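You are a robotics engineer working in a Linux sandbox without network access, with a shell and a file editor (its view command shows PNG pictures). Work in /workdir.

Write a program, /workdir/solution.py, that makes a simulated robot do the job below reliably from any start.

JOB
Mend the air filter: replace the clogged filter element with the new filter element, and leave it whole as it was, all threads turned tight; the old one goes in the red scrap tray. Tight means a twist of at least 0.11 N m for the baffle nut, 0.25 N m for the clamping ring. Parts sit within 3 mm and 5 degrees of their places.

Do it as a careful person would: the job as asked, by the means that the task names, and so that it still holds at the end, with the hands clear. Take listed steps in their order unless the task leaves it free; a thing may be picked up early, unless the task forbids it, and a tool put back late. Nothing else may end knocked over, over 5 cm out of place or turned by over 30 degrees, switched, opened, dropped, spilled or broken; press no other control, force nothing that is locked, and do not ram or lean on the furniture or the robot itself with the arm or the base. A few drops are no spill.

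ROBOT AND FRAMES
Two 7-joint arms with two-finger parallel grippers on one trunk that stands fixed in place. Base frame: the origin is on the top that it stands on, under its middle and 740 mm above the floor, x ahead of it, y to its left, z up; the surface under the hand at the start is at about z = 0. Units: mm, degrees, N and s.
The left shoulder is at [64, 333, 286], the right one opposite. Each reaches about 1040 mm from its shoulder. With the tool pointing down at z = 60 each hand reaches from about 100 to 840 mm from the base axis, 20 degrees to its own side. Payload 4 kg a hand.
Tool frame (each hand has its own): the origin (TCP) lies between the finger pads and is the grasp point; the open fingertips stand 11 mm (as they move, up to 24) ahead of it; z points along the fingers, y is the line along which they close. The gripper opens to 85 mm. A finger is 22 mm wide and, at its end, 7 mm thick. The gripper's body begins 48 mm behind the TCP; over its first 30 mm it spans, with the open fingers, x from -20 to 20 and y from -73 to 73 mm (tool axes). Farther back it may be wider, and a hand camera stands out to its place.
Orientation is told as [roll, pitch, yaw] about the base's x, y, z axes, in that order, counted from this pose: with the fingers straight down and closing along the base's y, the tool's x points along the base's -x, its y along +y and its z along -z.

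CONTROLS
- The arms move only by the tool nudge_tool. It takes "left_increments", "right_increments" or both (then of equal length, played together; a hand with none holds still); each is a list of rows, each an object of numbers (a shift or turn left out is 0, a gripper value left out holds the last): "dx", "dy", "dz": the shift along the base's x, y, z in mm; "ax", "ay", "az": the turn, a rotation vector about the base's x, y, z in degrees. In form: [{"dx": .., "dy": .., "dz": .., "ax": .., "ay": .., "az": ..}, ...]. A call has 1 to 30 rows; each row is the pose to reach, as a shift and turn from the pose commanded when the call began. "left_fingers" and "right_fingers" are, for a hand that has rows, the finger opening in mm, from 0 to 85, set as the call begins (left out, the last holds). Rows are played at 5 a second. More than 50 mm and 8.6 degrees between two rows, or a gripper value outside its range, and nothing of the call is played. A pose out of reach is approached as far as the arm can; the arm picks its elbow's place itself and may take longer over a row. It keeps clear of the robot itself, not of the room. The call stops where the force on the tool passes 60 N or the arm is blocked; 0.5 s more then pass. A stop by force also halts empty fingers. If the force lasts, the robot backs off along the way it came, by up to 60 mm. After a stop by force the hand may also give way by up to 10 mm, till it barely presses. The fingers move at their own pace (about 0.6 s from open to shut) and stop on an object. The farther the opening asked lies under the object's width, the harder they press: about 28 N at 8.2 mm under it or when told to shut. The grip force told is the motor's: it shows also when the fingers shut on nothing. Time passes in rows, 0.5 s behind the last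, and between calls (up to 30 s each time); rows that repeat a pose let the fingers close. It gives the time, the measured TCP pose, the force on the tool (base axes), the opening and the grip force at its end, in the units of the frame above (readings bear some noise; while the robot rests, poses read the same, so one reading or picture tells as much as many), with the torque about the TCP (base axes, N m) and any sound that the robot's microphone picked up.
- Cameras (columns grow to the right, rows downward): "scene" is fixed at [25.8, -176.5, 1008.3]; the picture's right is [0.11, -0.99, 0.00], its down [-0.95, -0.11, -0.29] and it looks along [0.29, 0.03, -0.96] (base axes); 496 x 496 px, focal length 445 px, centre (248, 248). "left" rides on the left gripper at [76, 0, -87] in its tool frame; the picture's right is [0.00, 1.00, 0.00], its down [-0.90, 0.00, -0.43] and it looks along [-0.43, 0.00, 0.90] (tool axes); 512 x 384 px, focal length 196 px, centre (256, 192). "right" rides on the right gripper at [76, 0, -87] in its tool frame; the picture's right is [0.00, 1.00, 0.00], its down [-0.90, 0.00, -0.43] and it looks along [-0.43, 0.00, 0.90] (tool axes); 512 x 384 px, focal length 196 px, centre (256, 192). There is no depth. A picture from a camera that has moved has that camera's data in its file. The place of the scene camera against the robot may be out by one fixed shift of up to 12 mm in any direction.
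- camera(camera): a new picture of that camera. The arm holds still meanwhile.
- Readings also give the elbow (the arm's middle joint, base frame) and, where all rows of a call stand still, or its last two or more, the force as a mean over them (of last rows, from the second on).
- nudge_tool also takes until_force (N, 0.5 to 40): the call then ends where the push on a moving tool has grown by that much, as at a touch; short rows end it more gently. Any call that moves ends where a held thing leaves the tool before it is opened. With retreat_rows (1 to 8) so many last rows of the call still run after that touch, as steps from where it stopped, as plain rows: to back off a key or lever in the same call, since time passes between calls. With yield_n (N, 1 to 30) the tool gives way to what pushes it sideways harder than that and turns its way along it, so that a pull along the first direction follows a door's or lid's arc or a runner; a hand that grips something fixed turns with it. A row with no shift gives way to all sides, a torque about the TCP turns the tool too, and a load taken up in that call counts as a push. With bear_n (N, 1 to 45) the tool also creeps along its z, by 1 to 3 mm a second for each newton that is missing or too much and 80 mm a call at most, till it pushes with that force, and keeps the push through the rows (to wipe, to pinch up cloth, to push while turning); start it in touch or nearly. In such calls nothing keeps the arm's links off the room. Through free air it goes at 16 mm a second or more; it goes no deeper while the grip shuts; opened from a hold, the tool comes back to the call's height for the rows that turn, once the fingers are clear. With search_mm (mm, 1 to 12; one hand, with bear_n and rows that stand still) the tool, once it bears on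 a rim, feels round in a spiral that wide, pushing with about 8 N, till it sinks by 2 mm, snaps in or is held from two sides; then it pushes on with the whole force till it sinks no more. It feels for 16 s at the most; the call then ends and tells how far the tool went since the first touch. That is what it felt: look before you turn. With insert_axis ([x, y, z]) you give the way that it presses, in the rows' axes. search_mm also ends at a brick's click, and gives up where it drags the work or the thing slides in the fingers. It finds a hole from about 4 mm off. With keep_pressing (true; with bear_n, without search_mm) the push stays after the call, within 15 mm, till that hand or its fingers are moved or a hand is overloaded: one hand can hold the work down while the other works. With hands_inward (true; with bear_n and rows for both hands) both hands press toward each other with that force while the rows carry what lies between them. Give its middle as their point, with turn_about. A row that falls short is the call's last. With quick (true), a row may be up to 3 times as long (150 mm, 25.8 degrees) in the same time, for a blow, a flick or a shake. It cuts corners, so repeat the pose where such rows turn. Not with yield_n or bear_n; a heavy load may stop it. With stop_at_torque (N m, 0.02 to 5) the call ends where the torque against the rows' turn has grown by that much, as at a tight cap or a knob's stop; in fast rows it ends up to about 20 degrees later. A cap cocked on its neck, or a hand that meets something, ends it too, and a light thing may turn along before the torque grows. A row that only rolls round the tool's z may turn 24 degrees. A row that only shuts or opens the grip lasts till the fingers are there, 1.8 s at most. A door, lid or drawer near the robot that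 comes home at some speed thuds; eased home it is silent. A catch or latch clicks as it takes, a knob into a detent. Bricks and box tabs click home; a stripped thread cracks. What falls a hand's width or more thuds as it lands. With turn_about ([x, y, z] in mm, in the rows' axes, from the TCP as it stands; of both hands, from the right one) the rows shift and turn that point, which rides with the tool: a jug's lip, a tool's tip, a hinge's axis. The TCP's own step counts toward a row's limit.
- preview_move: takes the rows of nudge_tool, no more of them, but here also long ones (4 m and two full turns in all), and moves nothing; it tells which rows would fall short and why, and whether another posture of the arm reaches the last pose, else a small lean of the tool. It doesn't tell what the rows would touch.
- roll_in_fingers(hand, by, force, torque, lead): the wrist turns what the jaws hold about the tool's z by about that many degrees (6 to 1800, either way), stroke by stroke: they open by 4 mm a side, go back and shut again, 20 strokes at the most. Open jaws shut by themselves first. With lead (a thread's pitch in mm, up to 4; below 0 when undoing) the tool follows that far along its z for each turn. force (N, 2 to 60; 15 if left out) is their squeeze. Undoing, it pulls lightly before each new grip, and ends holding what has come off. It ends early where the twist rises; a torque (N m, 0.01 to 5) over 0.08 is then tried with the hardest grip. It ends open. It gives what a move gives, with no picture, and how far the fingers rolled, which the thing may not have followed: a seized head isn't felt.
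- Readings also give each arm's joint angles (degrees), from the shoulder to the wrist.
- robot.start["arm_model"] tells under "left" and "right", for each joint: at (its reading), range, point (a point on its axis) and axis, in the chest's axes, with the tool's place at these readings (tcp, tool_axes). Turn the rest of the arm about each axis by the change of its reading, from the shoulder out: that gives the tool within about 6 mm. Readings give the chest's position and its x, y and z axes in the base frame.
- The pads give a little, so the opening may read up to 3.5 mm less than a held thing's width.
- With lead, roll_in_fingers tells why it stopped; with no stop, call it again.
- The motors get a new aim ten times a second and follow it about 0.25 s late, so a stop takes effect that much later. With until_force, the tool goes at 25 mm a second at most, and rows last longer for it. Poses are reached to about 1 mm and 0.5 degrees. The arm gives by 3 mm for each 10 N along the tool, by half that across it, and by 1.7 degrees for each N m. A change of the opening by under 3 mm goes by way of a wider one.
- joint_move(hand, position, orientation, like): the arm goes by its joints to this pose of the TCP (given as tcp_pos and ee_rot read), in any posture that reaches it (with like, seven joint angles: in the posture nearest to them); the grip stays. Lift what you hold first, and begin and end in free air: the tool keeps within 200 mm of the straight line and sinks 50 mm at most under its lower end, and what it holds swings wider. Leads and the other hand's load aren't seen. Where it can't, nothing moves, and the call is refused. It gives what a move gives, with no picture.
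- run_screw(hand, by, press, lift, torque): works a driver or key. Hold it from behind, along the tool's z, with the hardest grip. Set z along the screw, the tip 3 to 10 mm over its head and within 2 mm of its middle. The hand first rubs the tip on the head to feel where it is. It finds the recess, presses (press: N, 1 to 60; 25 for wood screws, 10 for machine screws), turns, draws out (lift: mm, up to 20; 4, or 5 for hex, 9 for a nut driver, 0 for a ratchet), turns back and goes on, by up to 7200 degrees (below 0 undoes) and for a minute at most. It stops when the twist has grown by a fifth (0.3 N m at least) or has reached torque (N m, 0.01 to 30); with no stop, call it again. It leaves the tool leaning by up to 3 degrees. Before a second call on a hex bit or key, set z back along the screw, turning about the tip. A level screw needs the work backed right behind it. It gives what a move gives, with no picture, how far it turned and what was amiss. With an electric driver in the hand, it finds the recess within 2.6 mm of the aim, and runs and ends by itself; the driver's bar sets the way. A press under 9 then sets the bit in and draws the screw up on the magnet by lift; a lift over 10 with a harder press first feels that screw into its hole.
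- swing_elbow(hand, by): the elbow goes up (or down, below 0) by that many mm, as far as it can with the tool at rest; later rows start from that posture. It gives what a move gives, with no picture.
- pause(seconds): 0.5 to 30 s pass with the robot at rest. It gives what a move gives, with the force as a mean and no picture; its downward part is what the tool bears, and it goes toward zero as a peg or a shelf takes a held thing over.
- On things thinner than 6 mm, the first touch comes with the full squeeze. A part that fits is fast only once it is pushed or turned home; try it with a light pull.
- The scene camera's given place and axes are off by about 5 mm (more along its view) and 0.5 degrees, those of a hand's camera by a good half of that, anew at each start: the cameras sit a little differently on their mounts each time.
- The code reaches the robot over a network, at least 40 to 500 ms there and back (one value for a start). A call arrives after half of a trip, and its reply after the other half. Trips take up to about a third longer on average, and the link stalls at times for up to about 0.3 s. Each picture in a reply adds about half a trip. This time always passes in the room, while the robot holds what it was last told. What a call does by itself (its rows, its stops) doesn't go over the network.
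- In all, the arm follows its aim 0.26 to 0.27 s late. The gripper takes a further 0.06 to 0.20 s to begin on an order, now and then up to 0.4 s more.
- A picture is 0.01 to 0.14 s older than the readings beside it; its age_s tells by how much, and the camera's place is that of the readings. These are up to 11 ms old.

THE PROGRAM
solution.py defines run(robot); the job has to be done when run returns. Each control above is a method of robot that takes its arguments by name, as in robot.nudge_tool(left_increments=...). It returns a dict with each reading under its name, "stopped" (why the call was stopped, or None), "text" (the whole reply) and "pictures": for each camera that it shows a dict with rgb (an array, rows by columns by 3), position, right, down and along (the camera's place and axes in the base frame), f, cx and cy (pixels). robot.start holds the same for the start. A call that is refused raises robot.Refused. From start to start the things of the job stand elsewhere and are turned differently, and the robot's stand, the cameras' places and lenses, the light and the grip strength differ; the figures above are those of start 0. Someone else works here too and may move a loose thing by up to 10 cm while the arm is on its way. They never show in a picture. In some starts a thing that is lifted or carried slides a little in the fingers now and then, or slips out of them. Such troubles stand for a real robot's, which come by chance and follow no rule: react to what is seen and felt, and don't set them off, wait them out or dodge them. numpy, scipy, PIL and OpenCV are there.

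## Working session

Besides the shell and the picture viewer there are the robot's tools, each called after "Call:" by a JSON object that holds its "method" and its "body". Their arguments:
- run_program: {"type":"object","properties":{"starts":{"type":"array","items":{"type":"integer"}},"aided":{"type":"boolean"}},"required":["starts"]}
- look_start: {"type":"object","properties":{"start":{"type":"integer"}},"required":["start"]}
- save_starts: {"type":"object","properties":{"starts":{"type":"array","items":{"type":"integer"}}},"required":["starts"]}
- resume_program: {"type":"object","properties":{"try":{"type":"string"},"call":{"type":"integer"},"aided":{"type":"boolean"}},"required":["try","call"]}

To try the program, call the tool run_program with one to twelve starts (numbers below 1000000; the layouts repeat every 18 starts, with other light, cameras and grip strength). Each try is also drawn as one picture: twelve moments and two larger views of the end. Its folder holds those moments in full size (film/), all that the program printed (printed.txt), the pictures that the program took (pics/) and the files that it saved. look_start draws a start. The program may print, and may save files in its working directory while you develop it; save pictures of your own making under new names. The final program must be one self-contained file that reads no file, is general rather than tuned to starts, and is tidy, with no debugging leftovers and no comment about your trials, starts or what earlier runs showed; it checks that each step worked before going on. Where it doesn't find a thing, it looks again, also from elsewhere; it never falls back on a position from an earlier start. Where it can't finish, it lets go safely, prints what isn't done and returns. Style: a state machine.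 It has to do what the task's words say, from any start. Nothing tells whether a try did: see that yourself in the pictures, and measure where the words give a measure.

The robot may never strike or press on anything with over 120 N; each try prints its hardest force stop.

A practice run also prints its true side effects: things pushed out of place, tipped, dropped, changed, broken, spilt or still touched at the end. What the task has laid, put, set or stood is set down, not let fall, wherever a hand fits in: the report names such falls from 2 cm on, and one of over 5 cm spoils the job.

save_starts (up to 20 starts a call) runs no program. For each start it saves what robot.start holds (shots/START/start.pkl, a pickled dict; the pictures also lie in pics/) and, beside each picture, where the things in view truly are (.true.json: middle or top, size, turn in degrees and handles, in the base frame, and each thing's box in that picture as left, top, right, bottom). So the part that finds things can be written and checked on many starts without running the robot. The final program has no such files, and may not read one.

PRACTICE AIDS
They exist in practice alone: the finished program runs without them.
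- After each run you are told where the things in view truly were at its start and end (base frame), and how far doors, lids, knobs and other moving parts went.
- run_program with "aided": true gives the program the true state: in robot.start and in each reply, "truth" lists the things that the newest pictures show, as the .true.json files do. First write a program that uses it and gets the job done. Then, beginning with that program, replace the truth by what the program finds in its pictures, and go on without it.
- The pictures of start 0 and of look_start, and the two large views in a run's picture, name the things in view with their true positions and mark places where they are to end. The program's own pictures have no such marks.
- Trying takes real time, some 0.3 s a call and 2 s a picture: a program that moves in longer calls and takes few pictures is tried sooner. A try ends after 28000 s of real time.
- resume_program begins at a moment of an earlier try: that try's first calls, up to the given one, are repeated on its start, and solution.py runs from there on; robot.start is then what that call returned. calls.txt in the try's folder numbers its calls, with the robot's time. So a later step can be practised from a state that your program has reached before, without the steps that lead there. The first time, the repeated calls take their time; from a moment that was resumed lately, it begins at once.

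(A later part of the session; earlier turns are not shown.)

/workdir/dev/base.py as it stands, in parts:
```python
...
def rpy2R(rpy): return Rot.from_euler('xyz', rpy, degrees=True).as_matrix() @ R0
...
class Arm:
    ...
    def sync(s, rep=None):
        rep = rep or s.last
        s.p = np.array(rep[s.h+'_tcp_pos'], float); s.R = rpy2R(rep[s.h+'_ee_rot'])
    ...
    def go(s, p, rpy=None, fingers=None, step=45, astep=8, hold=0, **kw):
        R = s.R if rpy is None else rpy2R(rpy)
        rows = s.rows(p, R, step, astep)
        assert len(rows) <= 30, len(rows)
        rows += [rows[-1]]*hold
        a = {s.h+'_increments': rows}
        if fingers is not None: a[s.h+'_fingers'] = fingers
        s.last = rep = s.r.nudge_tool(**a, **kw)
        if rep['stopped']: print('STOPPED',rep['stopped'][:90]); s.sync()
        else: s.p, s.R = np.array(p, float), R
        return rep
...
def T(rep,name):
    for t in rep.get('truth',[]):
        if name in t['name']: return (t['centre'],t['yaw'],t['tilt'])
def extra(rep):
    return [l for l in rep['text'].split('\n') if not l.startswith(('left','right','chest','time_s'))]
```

View /tmp/m.png

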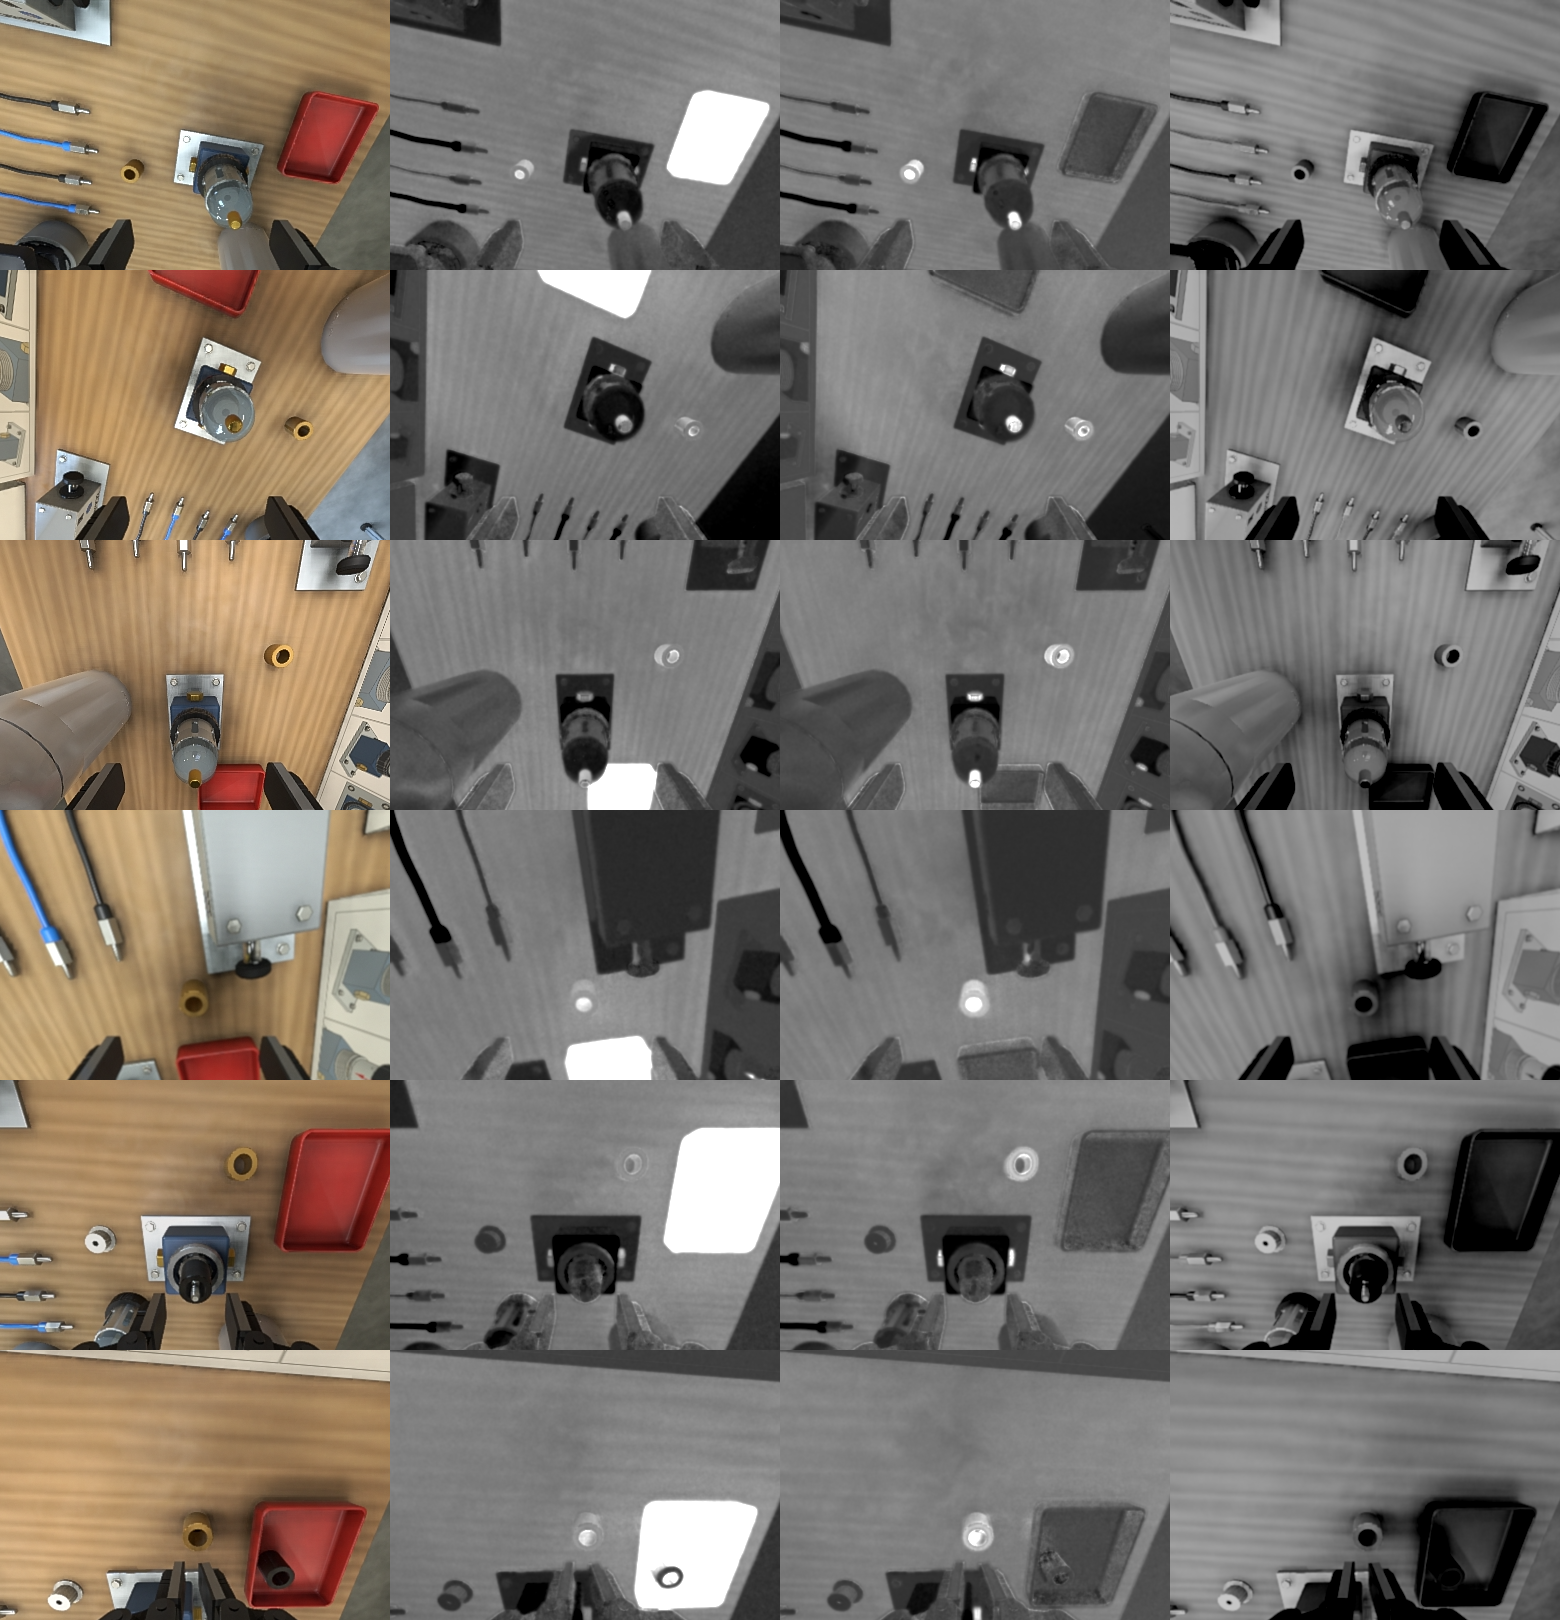

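```bash
cd /workdir; cat > dev/e10.py <<'EOF'
def run(robot):
    L = Arm(robot, 'left'); f=open('log.txt','w')
    def el(): 
        for t in L.last['truth']:
            if t['name']=='new filter element': return np.array(t['centre'],float),t['yaw'],t['tilt']
        return None
    def go(p,yaw,tag,**kw):
        r=L.go(p,[0,0,yaw],**kw)
        if 'out of reach' in r['text']: L.sync()
        e=el(); tp=np.array(r['left_tcp_pos'])
        print(tag,r['time_s'],tp,r['left_width'],e,None if e is None else np.round(rpy2R(r['left_ee_rot']).T@(e[0]-tp),1),T(r,'red scrap'),extra(r),file=f,flush=True)
        return r
    go([260,-150,330],90,'look'); L.last=robot.camera(camera='left')
    home=el()[0]*[1,1,0]
    for k in range(3):
        e=el()[0]*[1,1,0]; yaw=180 if e[0]<280 else 100 if e[1]>-220 else 260
        go(e+Z*190,yaw,'above',fingers=45); go(e+Z*90,yaw,'near'); L.last=robot.camera(camera='left')
        if np.linalg.norm(el()[0][:2]-e[:2])>3: continue
        go(e+Z*37,yaw,'down',step=15,hold=1); go(L.p,yaw,'grip',fingers=15,hold=3); robot.camera(camera='left')
        for i,(p,y) in enumerate([(e+Z*120,yaw),(e+Z*215,yaw),([220,-150,215],180),([120,-150,160],200),([220,-150,215],180),(home+Z*215,yaw),(home+Z*50,yaw)]):
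            r=go(p,y,f'carry{i}',step=25)
            if r['stopped'] or r['left_width']<20:
                robot.pause(seconds=2); L.last=robot.camera(camera='left');robot.camera(camera='scene'); print('LOST',el(),file=f,flush=True); return
        robot.camera(camera='left')
        go(home+Z*25,yaw,'set',step=2,until_force=3); go(L.p,yaw,'open',fingers=45,hold=2); go(home+Z*190,yaw,'up')
        L.last=robot.camera(camera='left')
EOF
sed -i "s/print('STOPPED',rep\['stopped'\]\[:90\]); //" dev/base.py; cat dev/base.py dev/e10.py > solution.py
```

```text
(no output)
```

Call:
{"method": "run_program", "body": {"starts": [21,22,25,27,29,30,35,39], "aided": true}}

```text
start 21: the program crashed; ended at 3 s after 1 calls; force stops 0; side effects: none; picture: runs/012_start21/film.png
truly, at the start (base frame, mm): new filter element middle [172.0, -130.0, 16.0], turned -137.0 degrees; filter bowl middle [200.0, -250.0, 111.0], turned -90.0 degrees; bowl guard middle [200.0, -250.0, 97.0], turned -90.0 degrees; baffle nut middle [200.0, -250.0, 106.0], turned -90.0 degrees; clamping ring middle [200.0, -250.0, 68.0], turned -90.0 degrees; red scrap tray top [260.0, -385.0, 4.0], turned -90.0 degrees; scrap tray middle [260.0, -385.0, 13.0], turned -90.0 degrees; leaflet middle [516.0, -252.0, 133.0], turned -91.0 degrees; piping chart middle [544.0, 200.0, 133.0], turned -90.0 degrees
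truly, at the end (base frame, mm): new filter element middle [172.0, -130.0, 16.0], turned -137.0 degrees; filter bowl middle [200.0, -250.0, 111.0], turned -90.0 degrees; bowl guard middle [200.0, -250.0, 97.0], turned -90.0 degrees; baffle nut middle [200.0, -250.0, 106.0], turned -90.0 degrees; clamping ring middle [200.0, -250.0, 68.0], turned -90.0 degrees; red scrap tray top [260.0, -385.0, 4.0], turned -90.0 degrees; black tube plug middle [241.0, -44.0, 7.0], turned -90.0 degrees; blue tube plug middle [189.0, -53.0, 7.0], turned -90.0 degrees; black tube plug middle [137.0, -41.0, 7.0], turned -90.0 degrees; leaflet middle [516.0, -252.0, 133.0], turned -91.0 degrees; blue tube plug middle [85.0, -51.0, 7.0], turned -90.0 degrees; scrap tray middle [260.0, -385.0, 13.0], turned -90.0 degrees
Traceback (most recent call last):
  File "solution.py", line 75, in run
    go([260,-150,330],90,'look'); L.last=robot.camera(camera='left')
    ~~^^^^^^^^^^^^^^^^^^^^^^^^^^
  File "solution.py", line 73, in go
    print(tag,r['time_s'],tp,r['left_width'],e,None if e is None else np.round(rpy2R(r['left_ee_rot']).T@(e[0]-tp),1),T(r,'red scrap'),extra(r),file=f,flush=True)
                                                                                                                      ~^^^^^^^^^^^^^^^
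  File "solution.py", line 60, in T
    if name in t['name']: return (t['centre'],t['yaw'],t['tilt'])
                                  ~^^^^^^^^^^
KeyError: 'centre'

start 22: the program crashed; ended at 3 s after 1 calls; force stops 0; side effects: none; picture: runs/012_start22/film.png
truly, at the start (base frame, mm): new filter element middle [267.0, -163.0, 16.0], turned 8.0 degrees; filter bowl middle [200.0, -250.0, 111.0], turned -90.0 degrees; bowl guard middle [200.0, -250.0, 97.0], turned -90.0 degrees; baffle nut middle [200.0, -250.0, 106.0], turned -90.0 degrees; clamping ring middle [200.0, -250.0, 68.0], turned -90.0 degrees; clogged filter element middle [200.0, -250.0, 80.0], turned -90.0 degrees; red scrap tray top [260.0, -385.0, 4.0], turned -90.0 degrees; leaflet middle [533.0, -253.0, 133.0], turned -91.0 degrees; piping chart middle [544.0, 200.0, 133.0], turned -90.0 degrees; black tube plug middle [241.0, -44.0, 7.0], turned -90.0 degrees; scrap tray middle [260.0, -385.0, 13.0], turned -90.0 degrees
truly, at the end (base frame, mm): new filter element middle [267.0, -163.0, 16.0], turned 8.0 degrees; filter bowl middle [200.0, -250.0, 111.0], turned -90.0 degrees; bowl guard middle [200.0, -250.0, 97.0], turned -90.0 degrees; baffle nut middle [200.0, -250.0, 106.0], turned -90.0 degrees; clamping ring middle [200.0, -250.0, 68.0], turned -90.0 degrees; clogged filter element middle [200.0, -250.0, 80.0], turned -90.0 degrees; red scrap tray top [260.0, -385.0, 4.0], turned -90.0 degrees; black tube plug middle [241.0, -44.0, 7.0], turned -90.0 degrees; leaflet middle [533.0, -253.0, 133.0], turned -91.0 degrees; scrap tray middle [260.0, -385.0, 13.0], turned -90.0 degrees
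Traceback (most recent call last):
  File "solution.py", line 75, in run
    go([260,-150,330],90,'look'); L.last=robot.camera(camera='left')
    ~~^^^^^^^^^^^^^^^^^^^^^^^^^^
  File "solution.py", line 73, in go
    print(tag,r['time_s'],tp,r['left_width'],e,None if e is None else np.round(rpy2R(r['left_ee_rot']).T@(e[0]-tp),1),T(r,'red scrap'),extra(r),file=f,flush=True)
                                                                                                                      ~^^^^^^^^^^^^^^^
  File "solution.py", line 60, in T
    if name in t['name']: return (t['centre'],t['yaw'],t['tilt'])
                                  ~^^^^^^^^^^
KeyError: 'centre'

start 25: the program crashed; ended at 3 s after 1 calls; force stops 0; side effects: none; picture: runs/012_start25/film.png
truly, at the start (base frame, mm): new filter element middle [300.0, -283.0, 16.0], turned 77.0 degrees; filter bowl middle [200.0, -300.0, 111.0], turned -90.0 degrees; bowl guard middle [200.0, -300.0, 97.0], turned -90.0 degrees; baffle nut middle [200.0, -300.0, 106.0], turned -90.0 degrees; clamping ring middle [200.0, -300.0, 68.0], turned -90.0 degrees; clogged filter element middle [200.0, -300.0, 80.0], turned -90.0 degrees; red scrap tray top [260.0, -435.0, 4.0], turned -90.0 degrees; piping chart middle [544.0, 150.0, 133.0], turned -90.0 degrees; scrap tray middle [260.0, -435.0, 13.0], turned -90.0 degrees; leaflet middle [527.0, -299.0, 133.0], turned -89.0 degrees; black tube plug middle [241.0, -94.0, 7.0], turned -90.0 degrees
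truly, at the end (base frame, mm): new filter element middle [300.0, -283.0, 16.0], turned 77.0 degrees; filter bowl middle [200.0, -300.0, 111.0], turned -90.0 degrees; bowl guard middle [200.0, -300.0, 97.0], turned -90.0 degrees; baffle nut middle [200.0, -300.0, 106.0], turned -90.0 degrees; clamping ring middle [200.0, -300.0, 68.0], turned -90.0 degrees; clogged filter element middle [200.0, -300.0, 80.0], turned -90.0 degrees; red scrap tray top [260.0, -435.0, 4.0], turned -90.0 degrees; black tube plug middle [241.0, -94.0, 7.0], turned -90.0 degrees; blue tube plug middle [189.0, -103.0, 7.0], turned -90.0 degrees; black tube plug middle [137.0, -91.0, 7.0], turned -90.0 degrees; scrap tray middle [260.0, -435.0, 13.0], turned -90.0 degrees; blue tube plug middle [85.0, -101.0, 7.0], turned -90.0 degrees; leaflet middle [527.0, -299.0, 133.0], turned -89.0 degrees
Traceback (most recent call last):
  File "solution.py", line 75, in run
    go([260,-150,330],90,'look'); L.last=robot.camera(camera='left')
    ~~^^^^^^^^^^^^^^^^^^^^^^^^^^
  File "solution.py", line 73, in go
    print(tag,r['time_s'],tp,r['left_width'],e,None if e is None else np.round(rpy2R(r['left_ee_rot']).T@(e[0]-tp),1),T(r,'red scrap'),extra(r),file=f,flush=True)
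                                                                                                                      ~^^^^^^^^^^^^^^^
  File "solution.py", line 60, in T
    if name in t['name']: return (t['centre'],t['yaw'],t['tilt'])
                                  ~^^^^^^^^^^
KeyError: 'centre'

start 27: the program crashed; ended at 3 s after 1 calls; force stops 0; side effects: none; picture: runs/012_start27/film.png
truly, at the start (base frame, mm): new filter element middle [344.0, -152.0, 16.0], turned 50.0 degrees; filter bowl middle [200.0, -250.0, 111.0], turned -90.0 degrees; bowl guard middle [200.0, -250.0, 97.0], turned -90.0 degrees; baffle nut middle [200.0, -250.0, 106.0], turned -90.0 degrees; clamping ring middle [200.0, -250.0, 68.0], turned -90.0 degrees; red scrap tray top [260.0, -385.0, 4.0], turned -90.0 degrees; scrap tray middle [260.0, -385.0, 13.0], turned -90.0 degrees; leaflet middle [527.0, -253.0, 133.0], turned -90.0 degrees
truly, at the end (base frame, mm): new filter element middle [344.0, -152.0, 16.0], turned 50.0 degrees; filter bowl middle [200.0, -250.0, 111.0], turned -90.0 degrees; bowl guard middle [200.0, -250.0, 97.0], turned -90.0 degrees; baffle nut middle [200.0, -250.0, 106.0], turned -90.0 degrees; clamping ring middle [200.0, -250.0, 68.0], turned -90.0 degrees; clogged filter element middle [200.0, -250.0, 80.0], turned -90.0 degrees; red scrap tray top [260.0, -385.0, 4.0], turned -90.0 degrees; black tube plug middle [241.0, -44.0, 7.0], turned -90.0 degrees; blue tube plug middle [189.0, -53.0, 7.0], turned -90.0 degrees; black tube plug middle [137.0, -41.0, 7.0], turned -90.0 degrees; scrap tray middle [260.0, -385.0, 13.0], turned -90.0 degrees; leaflet middle [527.0, -253.0, 133.0], turned -90.0 degrees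; blue tube plug middle [85.0, -51.0, 7.0], turned -90.0 degrees
Traceback (most recent call last):
  File "solution.py", line 75, in run
    go([260,-150,330],90,'look'); L.last=robot.camera(camera='left')
    ~~^^^^^^^^^^^^^^^^^^^^^^^^^^
  File "solution.py", line 73, in go
    print(tag,r['time_s'],tp,r['left_width'],e,None if e is None else np.round(rpy2R(r['left_ee_rot']).T@(e[0]-tp),1),T(r,'red scrap'),extra(r),file=f,flush=True)
                                                                                                                      ~^^^^^^^^^^^^^^^
  File "solution.py", line 60, in T
    if name in t['name']: return (t['centre'],t['yaw'],t['tilt'])
                                  ~^^^^^^^^^^
KeyError: 'centre'

start 29: the program crashed; ended at 3 s after 1 calls; force stops 0; side effects: none; picture: runs/012_start29/film.png
truly, at the start (base frame, mm): new filter element middle [244.0, -170.0, 16.0], turned 180.0 degrees; filter bowl middle [200.0, -300.0, 111.0], turned -90.0 degrees; bowl guard middle [200.0, -300.0, 97.0], turned -90.0 degrees; baffle nut middle [200.0, -300.0, 106.0], turned -90.0 degrees; clamping ring middle [200.0, -300.0, 68.0], turned -90.0 degrees; clogged filter element middle [200.0, -300.0, 80.0], turned -90.0 degrees; red scrap tray top [260.0, -435.0, 4.0], turned -90.0 degrees; leaflet middle [514.0, -306.0, 133.0], turned -90.0 degrees; piping chart middle [544.0, 150.0, 133.0], turned -90.0 degrees; scrap tray middle [260.0, -435.0, 13.0], turned -90.0 degrees
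truly, at the end (base frame, mm): new filter element middle [244.0, -170.0, 16.0], turned 180.0 degrees; filter bowl middle [200.0, -300.0, 111.0], turned -90.0 degrees; bowl guard middle [200.0, -300.0, 97.0], turned -90.0 degrees; baffle nut middle [200.0, -300.0, 106.0], turned -90.0 degrees; clamping ring middle [200.0, -300.0, 68.0], turned -90.0 degrees; red scrap tray top [260.0, -435.0, 4.0], turned -90.0 degrees; black tube plug middle [241.0, -94.0, 7.0], turned -90.0 degrees; blue tube plug middle [189.0, -103.0, 7.0], turned -90.0 degrees; black tube plug middle [137.0, -91.0, 7.0], turned -90.0 degrees; leaflet middle [514.0, -306.0, 133.0], turned -90.0 degrees; scrap tray middle [260.0, -435.0, 13.0], turned -90.0 degrees
Traceback (most recent call last):
  File "solution.py", line 75, in run
    go([260,-150,330],90,'look'); L.last=robot.camera(camera='left')
    ~~^^^^^^^^^^^^^^^^^^^^^^^^^^
  File "solution.py", line 73, in go
    print(tag,r['time_s'],tp,r['left_width'],e,None if e is None else np.round(rpy2R(r['left_ee_rot']).T@(e[0]-tp),1),T(r,'red scrap'),extra(r),file=f,flush=True)
                                                                                                                      ~^^^^^^^^^^^^^^^
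  File "solution.py", line 60, in T
    if name in t['name']: return (t['centre'],t['yaw'],t['tilt'])
                                  ~^^^^^^^^^^
KeyError: 'centre'

start 30: the program crashed; ended at 3 s after 1 calls; force stops 0; side effects: none; picture: runs/012_start30/film.png
truly, at the start (base frame, mm): new filter element middle [293.0, -229.0, 16.0], turned 10.0 degrees; filter bowl middle [200.0, -250.0, 111.0], turned -90.0 degrees; bowl guard middle [200.0, -250.0, 97.0], turned -90.0 degrees; baffle nut middle [200.0, -250.0, 106.0], turned -90.0 degrees; clamping ring middle [200.0, -250.0, 68.0], turned -90.0 degrees; clogged filter element middle [200.0, -250.0, 80.0], turned -90.0 degrees; red scrap tray top [260.0, -385.0, 4.0], turned -90.0 degrees; piping chart middle [544.0, 200.0, 133.0], turned -90.0 degrees; leaflet middle [529.0, -245.0, 133.0], turned -90.0 degrees; scrap tray middle [260.0, -385.0, 13.0], turned -90.0 degrees; black tube plug middle [241.0, -44.0, 7.0], turned -90.0 degrees
truly, at the end (base frame, mm): new filter element middle [293.0, -229.0, 16.0], turned 10.0 degrees; filter bowl middle [200.0, -250.0, 111.0], turned -90.0 degrees; bowl guard middle [200.0, -250.0, 97.0], turned -90.0 degrees; baffle nut middle [200.0, -250.0, 106.0], turned -90.0 degrees; clamping ring middle [200.0, -250.0, 68.0], turned -90.0 degrees; clogged filter element middle [200.0, -250.0, 80.0], turned -90.0 degrees; red scrap tray top [260.0, -385.0, 4.0], turned -90.0 degrees; black tube plug middle [241.0, -44.0, 7.0], turned -90.0 degrees; blue tube plug middle [189.0, -53.0, 7.0], turned -90.0 degrees; black tube plug middle [137.0, -41.0, 7.0], turned -90.0 degrees; leaflet middle [529.0, -245.0, 133.0], turned -90.0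 degrees; blue tube plug middle [85.0, -51.0, 7.0], turned -90.0 degrees; scrap tray middle [260.0, -385.0, 13.0], turned -90.0 degrees
Traceback (most recent call last):
  File "solution.py", line 75, in run
    go([260,-150,330],90,'look'); L.last=robot.camera(camera='left')
    ~~^^^^^^^^^^^^^^^^^^^^^^^^^^
  File "solution.py", line 73, in go
    print(tag,r['time_s'],tp,r['left_width'],e,None if e is None else np.round(rpy2R(r['left_ee_rot']).T@(e[0]-tp),1),T(r,'red scrap'),extra(r),file=f,flush=True)
                                                                                                                      ~^^^^^^^^^^^^^^^
  File "solution.py", line 60, in T
    if name in t['name']: return (t['centre'],t['yaw'],t['tilt'])
                                  ~^^^^^^^^^^
KeyError: 'centre'

start 35: the program crashed; ended at 3 s after 1 calls; force stops 0; side effects: none; picture: runs/012_start35/film.png
truly, at the start (base frame, mm): new filter element middle [230.0, -141.0, 16.0], turned -13.0 degrees; filter bowl middle [200.0, -250.0, 111.0], turned -90.0 degrees; bowl guard middle [200.0, -250.0, 97.0], turned -90.0 degrees; baffle nut middle [200.0, -250.0, 106.0], turned -90.0 degrees; clamping ring middle [200.0, -250.0, 68.0], turned -90.0 degrees; red scrap tray top [260.0, -385.0, 4.0], turned -90.0 degrees; leaflet middle [501.0, -248.0, 133.0], turned -96.0 degrees; piping chart middle [544.0, 200.0, 133.0], turned -90.0 degrees; scrap tray middle [260.0, -385.0, 13.0], turned -90.0 degrees; black tube plug middle [241.0, -44.0, 7.0], turned -90.0 degrees
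truly, at the end (base frame, mm): new filter element middle [230.0, -141.0, 16.0], turned -13.0 degrees; filter bowl middle [200.0, -250.0, 111.0], turned -90.0 degrees; bowl guard middle [200.0, -250.0, 97.0], turned -90.0 degrees; baffle nut middle [200.0, -250.0, 106.0], turned -90.0 degrees; clamping ring middle [200.0, -250.0, 68.0], turned -90.0 degrees; red scrap tray top [260.0, -385.0, 4.0], turned -90.0 degrees; black tube plug middle [241.0, -44.0, 7.0], turned -90.0 degrees; blue tube plug middle [189.0, -53.0, 7.0], turned -90.0 degrees; leaflet middle [501.0, -248.0, 133.0], turned -96.0 degrees; black tube plug middle [137.0, -41.0, 7.0], turned -90.0 degrees; blue tube plug middle [85.0, -51.0, 7.0], turned -90.0 degrees; scrap tray middle [260.0, -385.0, 13.0], turned -90.0 degrees
Traceback (most recent call last):
  File "solution.py", line 75, in run
    go([260,-150,330],90,'look'); L.last=robot.camera(camera='left')
    ~~^^^^^^^^^^^^^^^^^^^^^^^^^^
  File "solution.py", line 73, in go
    print(tag,r['time_s'],tp,r['left_width'],e,None if e is None else np.round(rpy2R(r['left_ee_rot']).T@(e[0]-tp),1),T(r,'red scrap'),extra(r),file=f,flush=True)
                                                                                                                      ~^^^^^^^^^^^^^^^
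  File "solution.py", line 60, in T
    if name in t['name']: return (t['centre'],t['yaw'],t['tilt'])
                                  ~^^^^^^^^^^
KeyError: 'centre'

start 39: the program crashed; ended at 3 s after 1 calls; force stops 0; side effects: none; picture: runs/012_start39/film.png
truly, at the start (base frame, mm): new filter element middle [172.0, -130.0, 16.0], turned -137.0 degrees; filter bowl middle [200.0, -250.0, 111.0], turned -90.0 degrees; bowl guard middle [200.0, -250.0, 97.0], turned -90.0 degrees; baffle nut middle [200.0, -250.0, 106.0], turned -90.0 degrees; clamping ring middle [200.0, -250.0, 68.0], turned -90.0 degrees; red scrap tray top [260.0, -385.0, 4.0], turned -90.0 degrees; leaflet middle [516.0, -252.0, 133.0], turned -91.0 degrees; scrap tray middle [260.0, -385.0, 13.0], turned -90.0 degrees
truly, at the end (base frame, mm): new filter element middle [172.0, -130.0, 16.0], turned -137.0 degrees; filter bowl middle [200.0, -250.0, 111.0], turned -90.0 degrees; bowl guard middle [200.0, -250.0, 97.0], turned -90.0 degrees; baffle nut middle [200.0, -250.0, 106.0], turned -90.0 degrees; clamping ring middle [200.0, -250.0, 68.0], turned -90.0 degrees; red scrap tray top [260.0, -385.0, 4.0], turned -90.0 degrees; black tube plug middle [241.0, -44.0, 7.0], turned -90.0 degrees; blue tube plug middle [189.0, -53.0, 7.0], turned -90.0 degrees; black tube plug middle [137.0, -41.0, 7.0], turned -90.0 degrees; leaflet middle [516.0, -252.0, 133.0], turned -91.0 degrees; blue tube plug middle [85.0, -51.0, 7.0], turned -90.0 degrees; scrap tray middle [260.0, -385.0, 13.0], turned -90.0 degrees
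Traceback (most recent call last):
  File "solution.py", line 75, in run
    go([260,-150,330],90,'look'); L.last=robot.camera(camera='left')
    ~~^^^^^^^^^^^^^^^^^^^^^^^^^^
  File "solution.py", line 73, in go
    print(tag,r['time_s'],tp,r['left_width'],e,None if e is None else np.round(rpy2R(r['left_ee_rot']).T@(e[0]-tp),1),T(r,'red scrap'),extra(r),file=f,flush=True)
                                                                                                                      ~^^^^^^^^^^^^^^^
  File "solution.py", line 60, in T
    if name in t['name']: return (t['centre'],t['yaw'],t['tilt'])
                                  ~^^^^^^^^^^
KeyError: 'centre'
```

```bash
cd /workdir; for d in runs/012_*; do echo $d; python3 - $d <<'EOF'
import sys,re
prev=None
for l in open(sys.argv[1]+'/log.txt'):
    m=re.match(r'(\w+) ([\d.]+) (\[.*?\]) ([\d.]+) \(array\((\[.*?\])\), (.*?), (.*?)\) (\[.*?\]) (.*)',l)
    if not m: print('  ',l[:200].strip()); continue
    tag,t,tp,w,e,yaw,tilt,rel,rest=m.groups()
    rel=[float(x) for x in rel.strip('[]').split()]
    if tag.startswith('carry'):
        if max(abs(a-b) for a,b in zip(rel,prev))>1.4 or int(tilt)>1: print('  ',tag,t,w,e,tilt,rel,prev,rest[-100:] if 'stopped' in rest else '')
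    if tag in('near','look') : print('  ',tag,t,e,rest[:24],end='')
    prev=rel
print()
EOF
done
```

```text
runs/012_start21

runs/012_start22

runs/012_start25

runs/012_start27

runs/012_start29

runs/012_start30

runs/012_start35

runs/012_start39
```

```bash
cd /workdir && ls -la . dev runs && cat dev/base.py && cat dev/e10.py
```

```text
.:
total 36
drwxr-xr-x  7 agent agent 4096 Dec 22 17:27 .
drwxr-xr-x 22 root  root  4096 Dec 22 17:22 ..
drwxr-xr-x  2 agent agent 4096 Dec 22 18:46 dev
drwxr-xr-x  2 agent agent 4096 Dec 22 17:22 pics
drwxr-xr-x 29 agent agent 4096 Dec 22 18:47 runs
drwxr-xr-x 20 agent agent 4096 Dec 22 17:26 shots
-rw-r--r--  1 agent agent 4837 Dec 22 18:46 solution.py
drwxr-xr-x  3 agent agent 4096 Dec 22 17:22 start0

dev:
total 64
drwxr-xr-x 2 agent agent 4096 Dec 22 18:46 .
drwxr-xr-x 7 agent agent 4096 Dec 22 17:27 ..
-rw-r--r-- 1 agent agent 3194 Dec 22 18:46 base.py
-rw-r--r-- 1 agent agent  607 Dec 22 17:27 e1.py
-rw-r--r-- 1 agent agent 1643 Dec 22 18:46 e10.py
-rw-r--r-- 1 agent agent 1009 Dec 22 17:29 e2.py
-rw-r--r-- 1 agent agent 1775 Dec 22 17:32 e3.py
-rw-r--r-- 1 agent agent 1479 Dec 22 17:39 e4.py
-rw-r--r-- 1 agent agent 1637 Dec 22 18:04 e5.py
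-rw-r--r-- 1 agent agent 2011 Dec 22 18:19 e6.py
-rw-r--r-- 1 agent agent  592 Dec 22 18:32 e7.py
-rw-r--r-- 1 agent agent 1885 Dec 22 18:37 e8.py
-rw-r--r-- 1 agent agent  923 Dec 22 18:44 e9.py
-rw-r--r-- 1 agent agent 1610 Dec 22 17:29 kin.py
-rw-r--r-- 1 agent agent  792 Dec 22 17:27 mont.py
-rw-r--r-- 1 agent agent 1892 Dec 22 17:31 vis.py

runs:
total 116
drwxr-xr-x 29 agent agent 4096 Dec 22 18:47 .
drwxr-xr-x  7 agent agent 4096 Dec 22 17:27 ..
drwxr-xr-x  4 agent agent 4096 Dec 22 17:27 002_start0
drwxr-xr-x  4 agent agent 4096 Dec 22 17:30 003_start0
drwxr-xr-x  4 agent agent 4096 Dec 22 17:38 004_start0
drwxr-xr-x  4 agent agent 4096 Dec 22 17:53 005_start0
drwxr-xr-x  4 agent agent 4096 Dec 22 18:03 006_start0
drwxr-xr-x  4 agent agent 4096 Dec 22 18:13 007_start0
drwxr-xr-x  4 agent agent 4096 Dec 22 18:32 008_start0
drwxr-xr-x  3 agent agent 4096 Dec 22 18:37 009_start0
drwxr-xr-x  4 agent agent 4096 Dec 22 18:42 010_start0
drwxr-xr-x  4 agent agent 4096 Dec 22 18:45 011_start1
drwxr-xr-x  4 agent agent 4096 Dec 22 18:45 011_start10
drwxr-xr-x  4 agent agent 4096 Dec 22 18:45 011_start13
drwxr-xr-x  4 agent agent 4096 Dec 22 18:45 011_start14
drwxr-xr-x  4 agent agent 4096 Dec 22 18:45 011_start15
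drwxr-xr-x  4 agent agent 4096 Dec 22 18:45 011_start16
drwxr-xr-x  4 agent agent 4096 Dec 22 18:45 011_start2
drwxr-xr-x  4 agent agent 4096 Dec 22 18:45 011_start3
drwxr-xr-x  4 agent agent 4096 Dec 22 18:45 011_start5
drwxr-xr-x  4 agent agent 4096 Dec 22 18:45 011_start8
drwxr-xr-x  4 agent agent 4096 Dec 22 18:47 012_start21
drwxr-xr-x  4 agent agent 4096 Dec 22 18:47 012_start22
drwxr-xr-x  4 agent agent 4096 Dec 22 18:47 012_start25
drwxr-xr-x  4 agent agent 4096 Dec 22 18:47 012_start27
drwxr-xr-x  4 agent agent 4096 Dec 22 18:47 012_start29
drwxr-xr-x  4 agent agent 4096 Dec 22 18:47 012_start30
drwxr-xr-x  4 agent agent 4096 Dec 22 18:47 012_start35
drwxr-xr-x  4 agent agent 4096 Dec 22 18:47 012_start39
import numpy as np, math
from scipy.spatial.transform import Rotation as Rot
R0 = np.diag([-1.0, 1.0, -1.0])
def rpy2R(rpy): return Rot.from_euler('xyz', rpy, degrees=True).as_matrix() @ R0
def R2rpy(R): return Rot.from_matrix(R @ R0.T).as_euler('xyz', degrees=True)
class Arm:
    def __init__(s, robot, hand):
        s.r, s.h = robot, hand
        s.last = robot.start
        s.p = np.array(robot.start[hand+'_tcp_pos'], float)
        s.R = rpy2R(robot.start[hand+'_ee_rot'])
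    def sync(s, rep=None):
        rep = rep or s.last
        s.p = np.array(rep[s.h+'_tcp_pos'], float); s.R = rpy2R(rep[s.h+'_ee_rot'])
    def rows(s, p, R, step=45, astep=8):
        d = np.array(p, float) - s.p
        rv = Rot.from_matrix(R @ s.R.T).as_rotvec(degrees=True)
        n = max(1, int(math.ceil(max(np.linalg.norm(d)/step, np.linalg.norm(rv)/astep))))
        return [dict(zip(('dx','dy','dz','ax','ay','az'), map(float, np.r_[d, rv]*(i+1)/n))) for i in range(n)]
    def go(s, p, rpy=None, fingers=None, step=45, astep=8, hold=0, **kw):
        R = s.R if rpy is None else rpy2R(rpy)
        rows = s.rows(p, R, step, astep)
        assert len(rows) <= 30, len(rows)
        rows += [rows[-1]]*hold
        a = {s.h+'_increments': rows}
        if fingers is not None: a[s.h+'_fingers'] = fingers
        s.last = rep = s.r.nudge_tool(**a, **kw)
        if rep['stopped']: s.sync()
        else: s.p, s.R = np.array(p, float), R
        return rep
    def show(s, tag='', J=False):
        r = s.last; h = s.h
        print(tag, 't', r['time_s'], r[h+'_tcp_pos'], r[h+'_ee_rot'], 'F', r[h+'_force'], 'T', r[h+'_ft_torque'], 'w', r[h+'_width'], r[h+'_gripper_force'], 'J', r[h+'_joint angles'] if J else '')
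def side(phi,th):
    phi,th=np.radians([phi,th]); u=np.array([np.cos(phi),np.sin(phi),0]); up=np.array([0,0,1.])
    z=-np.sin(th)*u-np.cos(th)*up; x=-np.cos(th)*u+np.sin(th)*up
    return np.c_[x,np.cross(z,x),z]
def U(phi): return np.array([np.cos(np.radians(phi)), np.sin(np.radians(phi)), 0])
def tr(rep, names=('ring','guard','bowl','nut','element')):
    return ' | '.join(f"{t['name'].split()[0][:3]}{t['name'].split()[-1][:4]} {t['centre']} y{t['yaw']} t{t['tilt']}" for t in rep.get('truth',[]) if any(n in t['name'] for n in names))
Z=np.array([0,0,1.])
def rows_to(arm, poses):
    out=[]
    for p,R in poses:
        rv=Rot.from_matrix(R@arm.R.T).as_rotvec(degrees=True)
        out.append(dict(zip(('dx','dy','dz','ax','ay','az'), map(float,np.r_[p-arm.p,rv]))))
    return out
def play(arm, poses, fingers=None, **kw):
    a={arm.h+'_increments': rows_to(arm,poses)}
    if fingers is not None: a[arm.h+'_fingers']=fingers
    arm.last=rep=arm.r.nudge_tool(**a,**kw)
    if rep['stopped']: arm.sync()
    else: arm.p,arm.R=poses[-1]
    return rep
def jm(arm,p,R,like):
    arm.last=arm.r.joint_move(hand=arm.h,position=[float(v) for v in p],orientation=[float(v) for v in R2rpy(R)],like=like)
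    arm.p,arm.R=np.array(p,float),R
def T(rep,name):
    for t in rep.get('truth',[]):
        if name in t['name']: return (t['centre'],t['yaw'],t['tilt'])
def extra(rep):
    return [l for l in rep['text'].split('\n') if not l.startswith(('left','right','chest','time_s'))]
def run(robot):
    L = Arm(robot, 'left'); f=open('log.txt','w')
    def el(): 
        for t in L.last['truth']:
            if t['name']=='new filter element': return np.array(t['centre'],float),t['yaw'],t['tilt']
        return None
    def go(p,yaw,tag,**kw):
        r=L.go(p,[0,0,yaw],**kw)
        if 'out of reach' in r['text']: L.sync()
        e=el(); tp=np.array(r['left_tcp_pos'])
        print(tag,r['time_s'],tp,r['left_width'],e,None if e is None else np.round(rpy2R(r['left_ee_rot']).T@(e[0]-tp),1),T(r,'red scrap'),extra(r),file=f,flush=True)
        return r
    go([260,-150,330],90,'look'); L.last=robot.camera(camera='left')
    home=el()[0]*[1,1,0]
    for k in range(3):
        e=el()[0]*[1,1,0]; yaw=180 if e[0]<280 else 100 if e[1]>-220 else 260
        go(e+Z*190,yaw,'above',fingers=45); go(e+Z*90,yaw,'near'); L.last=robot.camera(camera='left')
        if np.linalg.norm(el()[0][:2]-e[:2])>3: continue
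        go(e+Z*37,yaw,'down',step=15,hold=1); go(L.p,yaw,'grip',fingers=15,hold=3); robot.camera(camera='left')
        for i,(p,y) in enumerate([(e+Z*120,yaw),(e+Z*215,yaw),([220,-150,215],180),([120,-150,160],200),([220,-150,215],180),(home+Z*215,yaw),(home+Z*50,yaw)]):
            r=go(p,y,f'carry{i}',step=25)
            if r['stopped'] or r['left_width']<20:
                robot.pause(seconds=2); L.last=robot.camera(camera='left');robot.camera(camera='scene'); print('LOST',el(),file=f,flush=True); return
        robot.camera(camera='left')
        go(home+Z*25,yaw,'set',step=2,until_force=3); go(L.p,yaw,'open',fingers=45,hold=2); go(home+Z*190,yaw,'up')
        L.last=robot.camera(camera='left')
```

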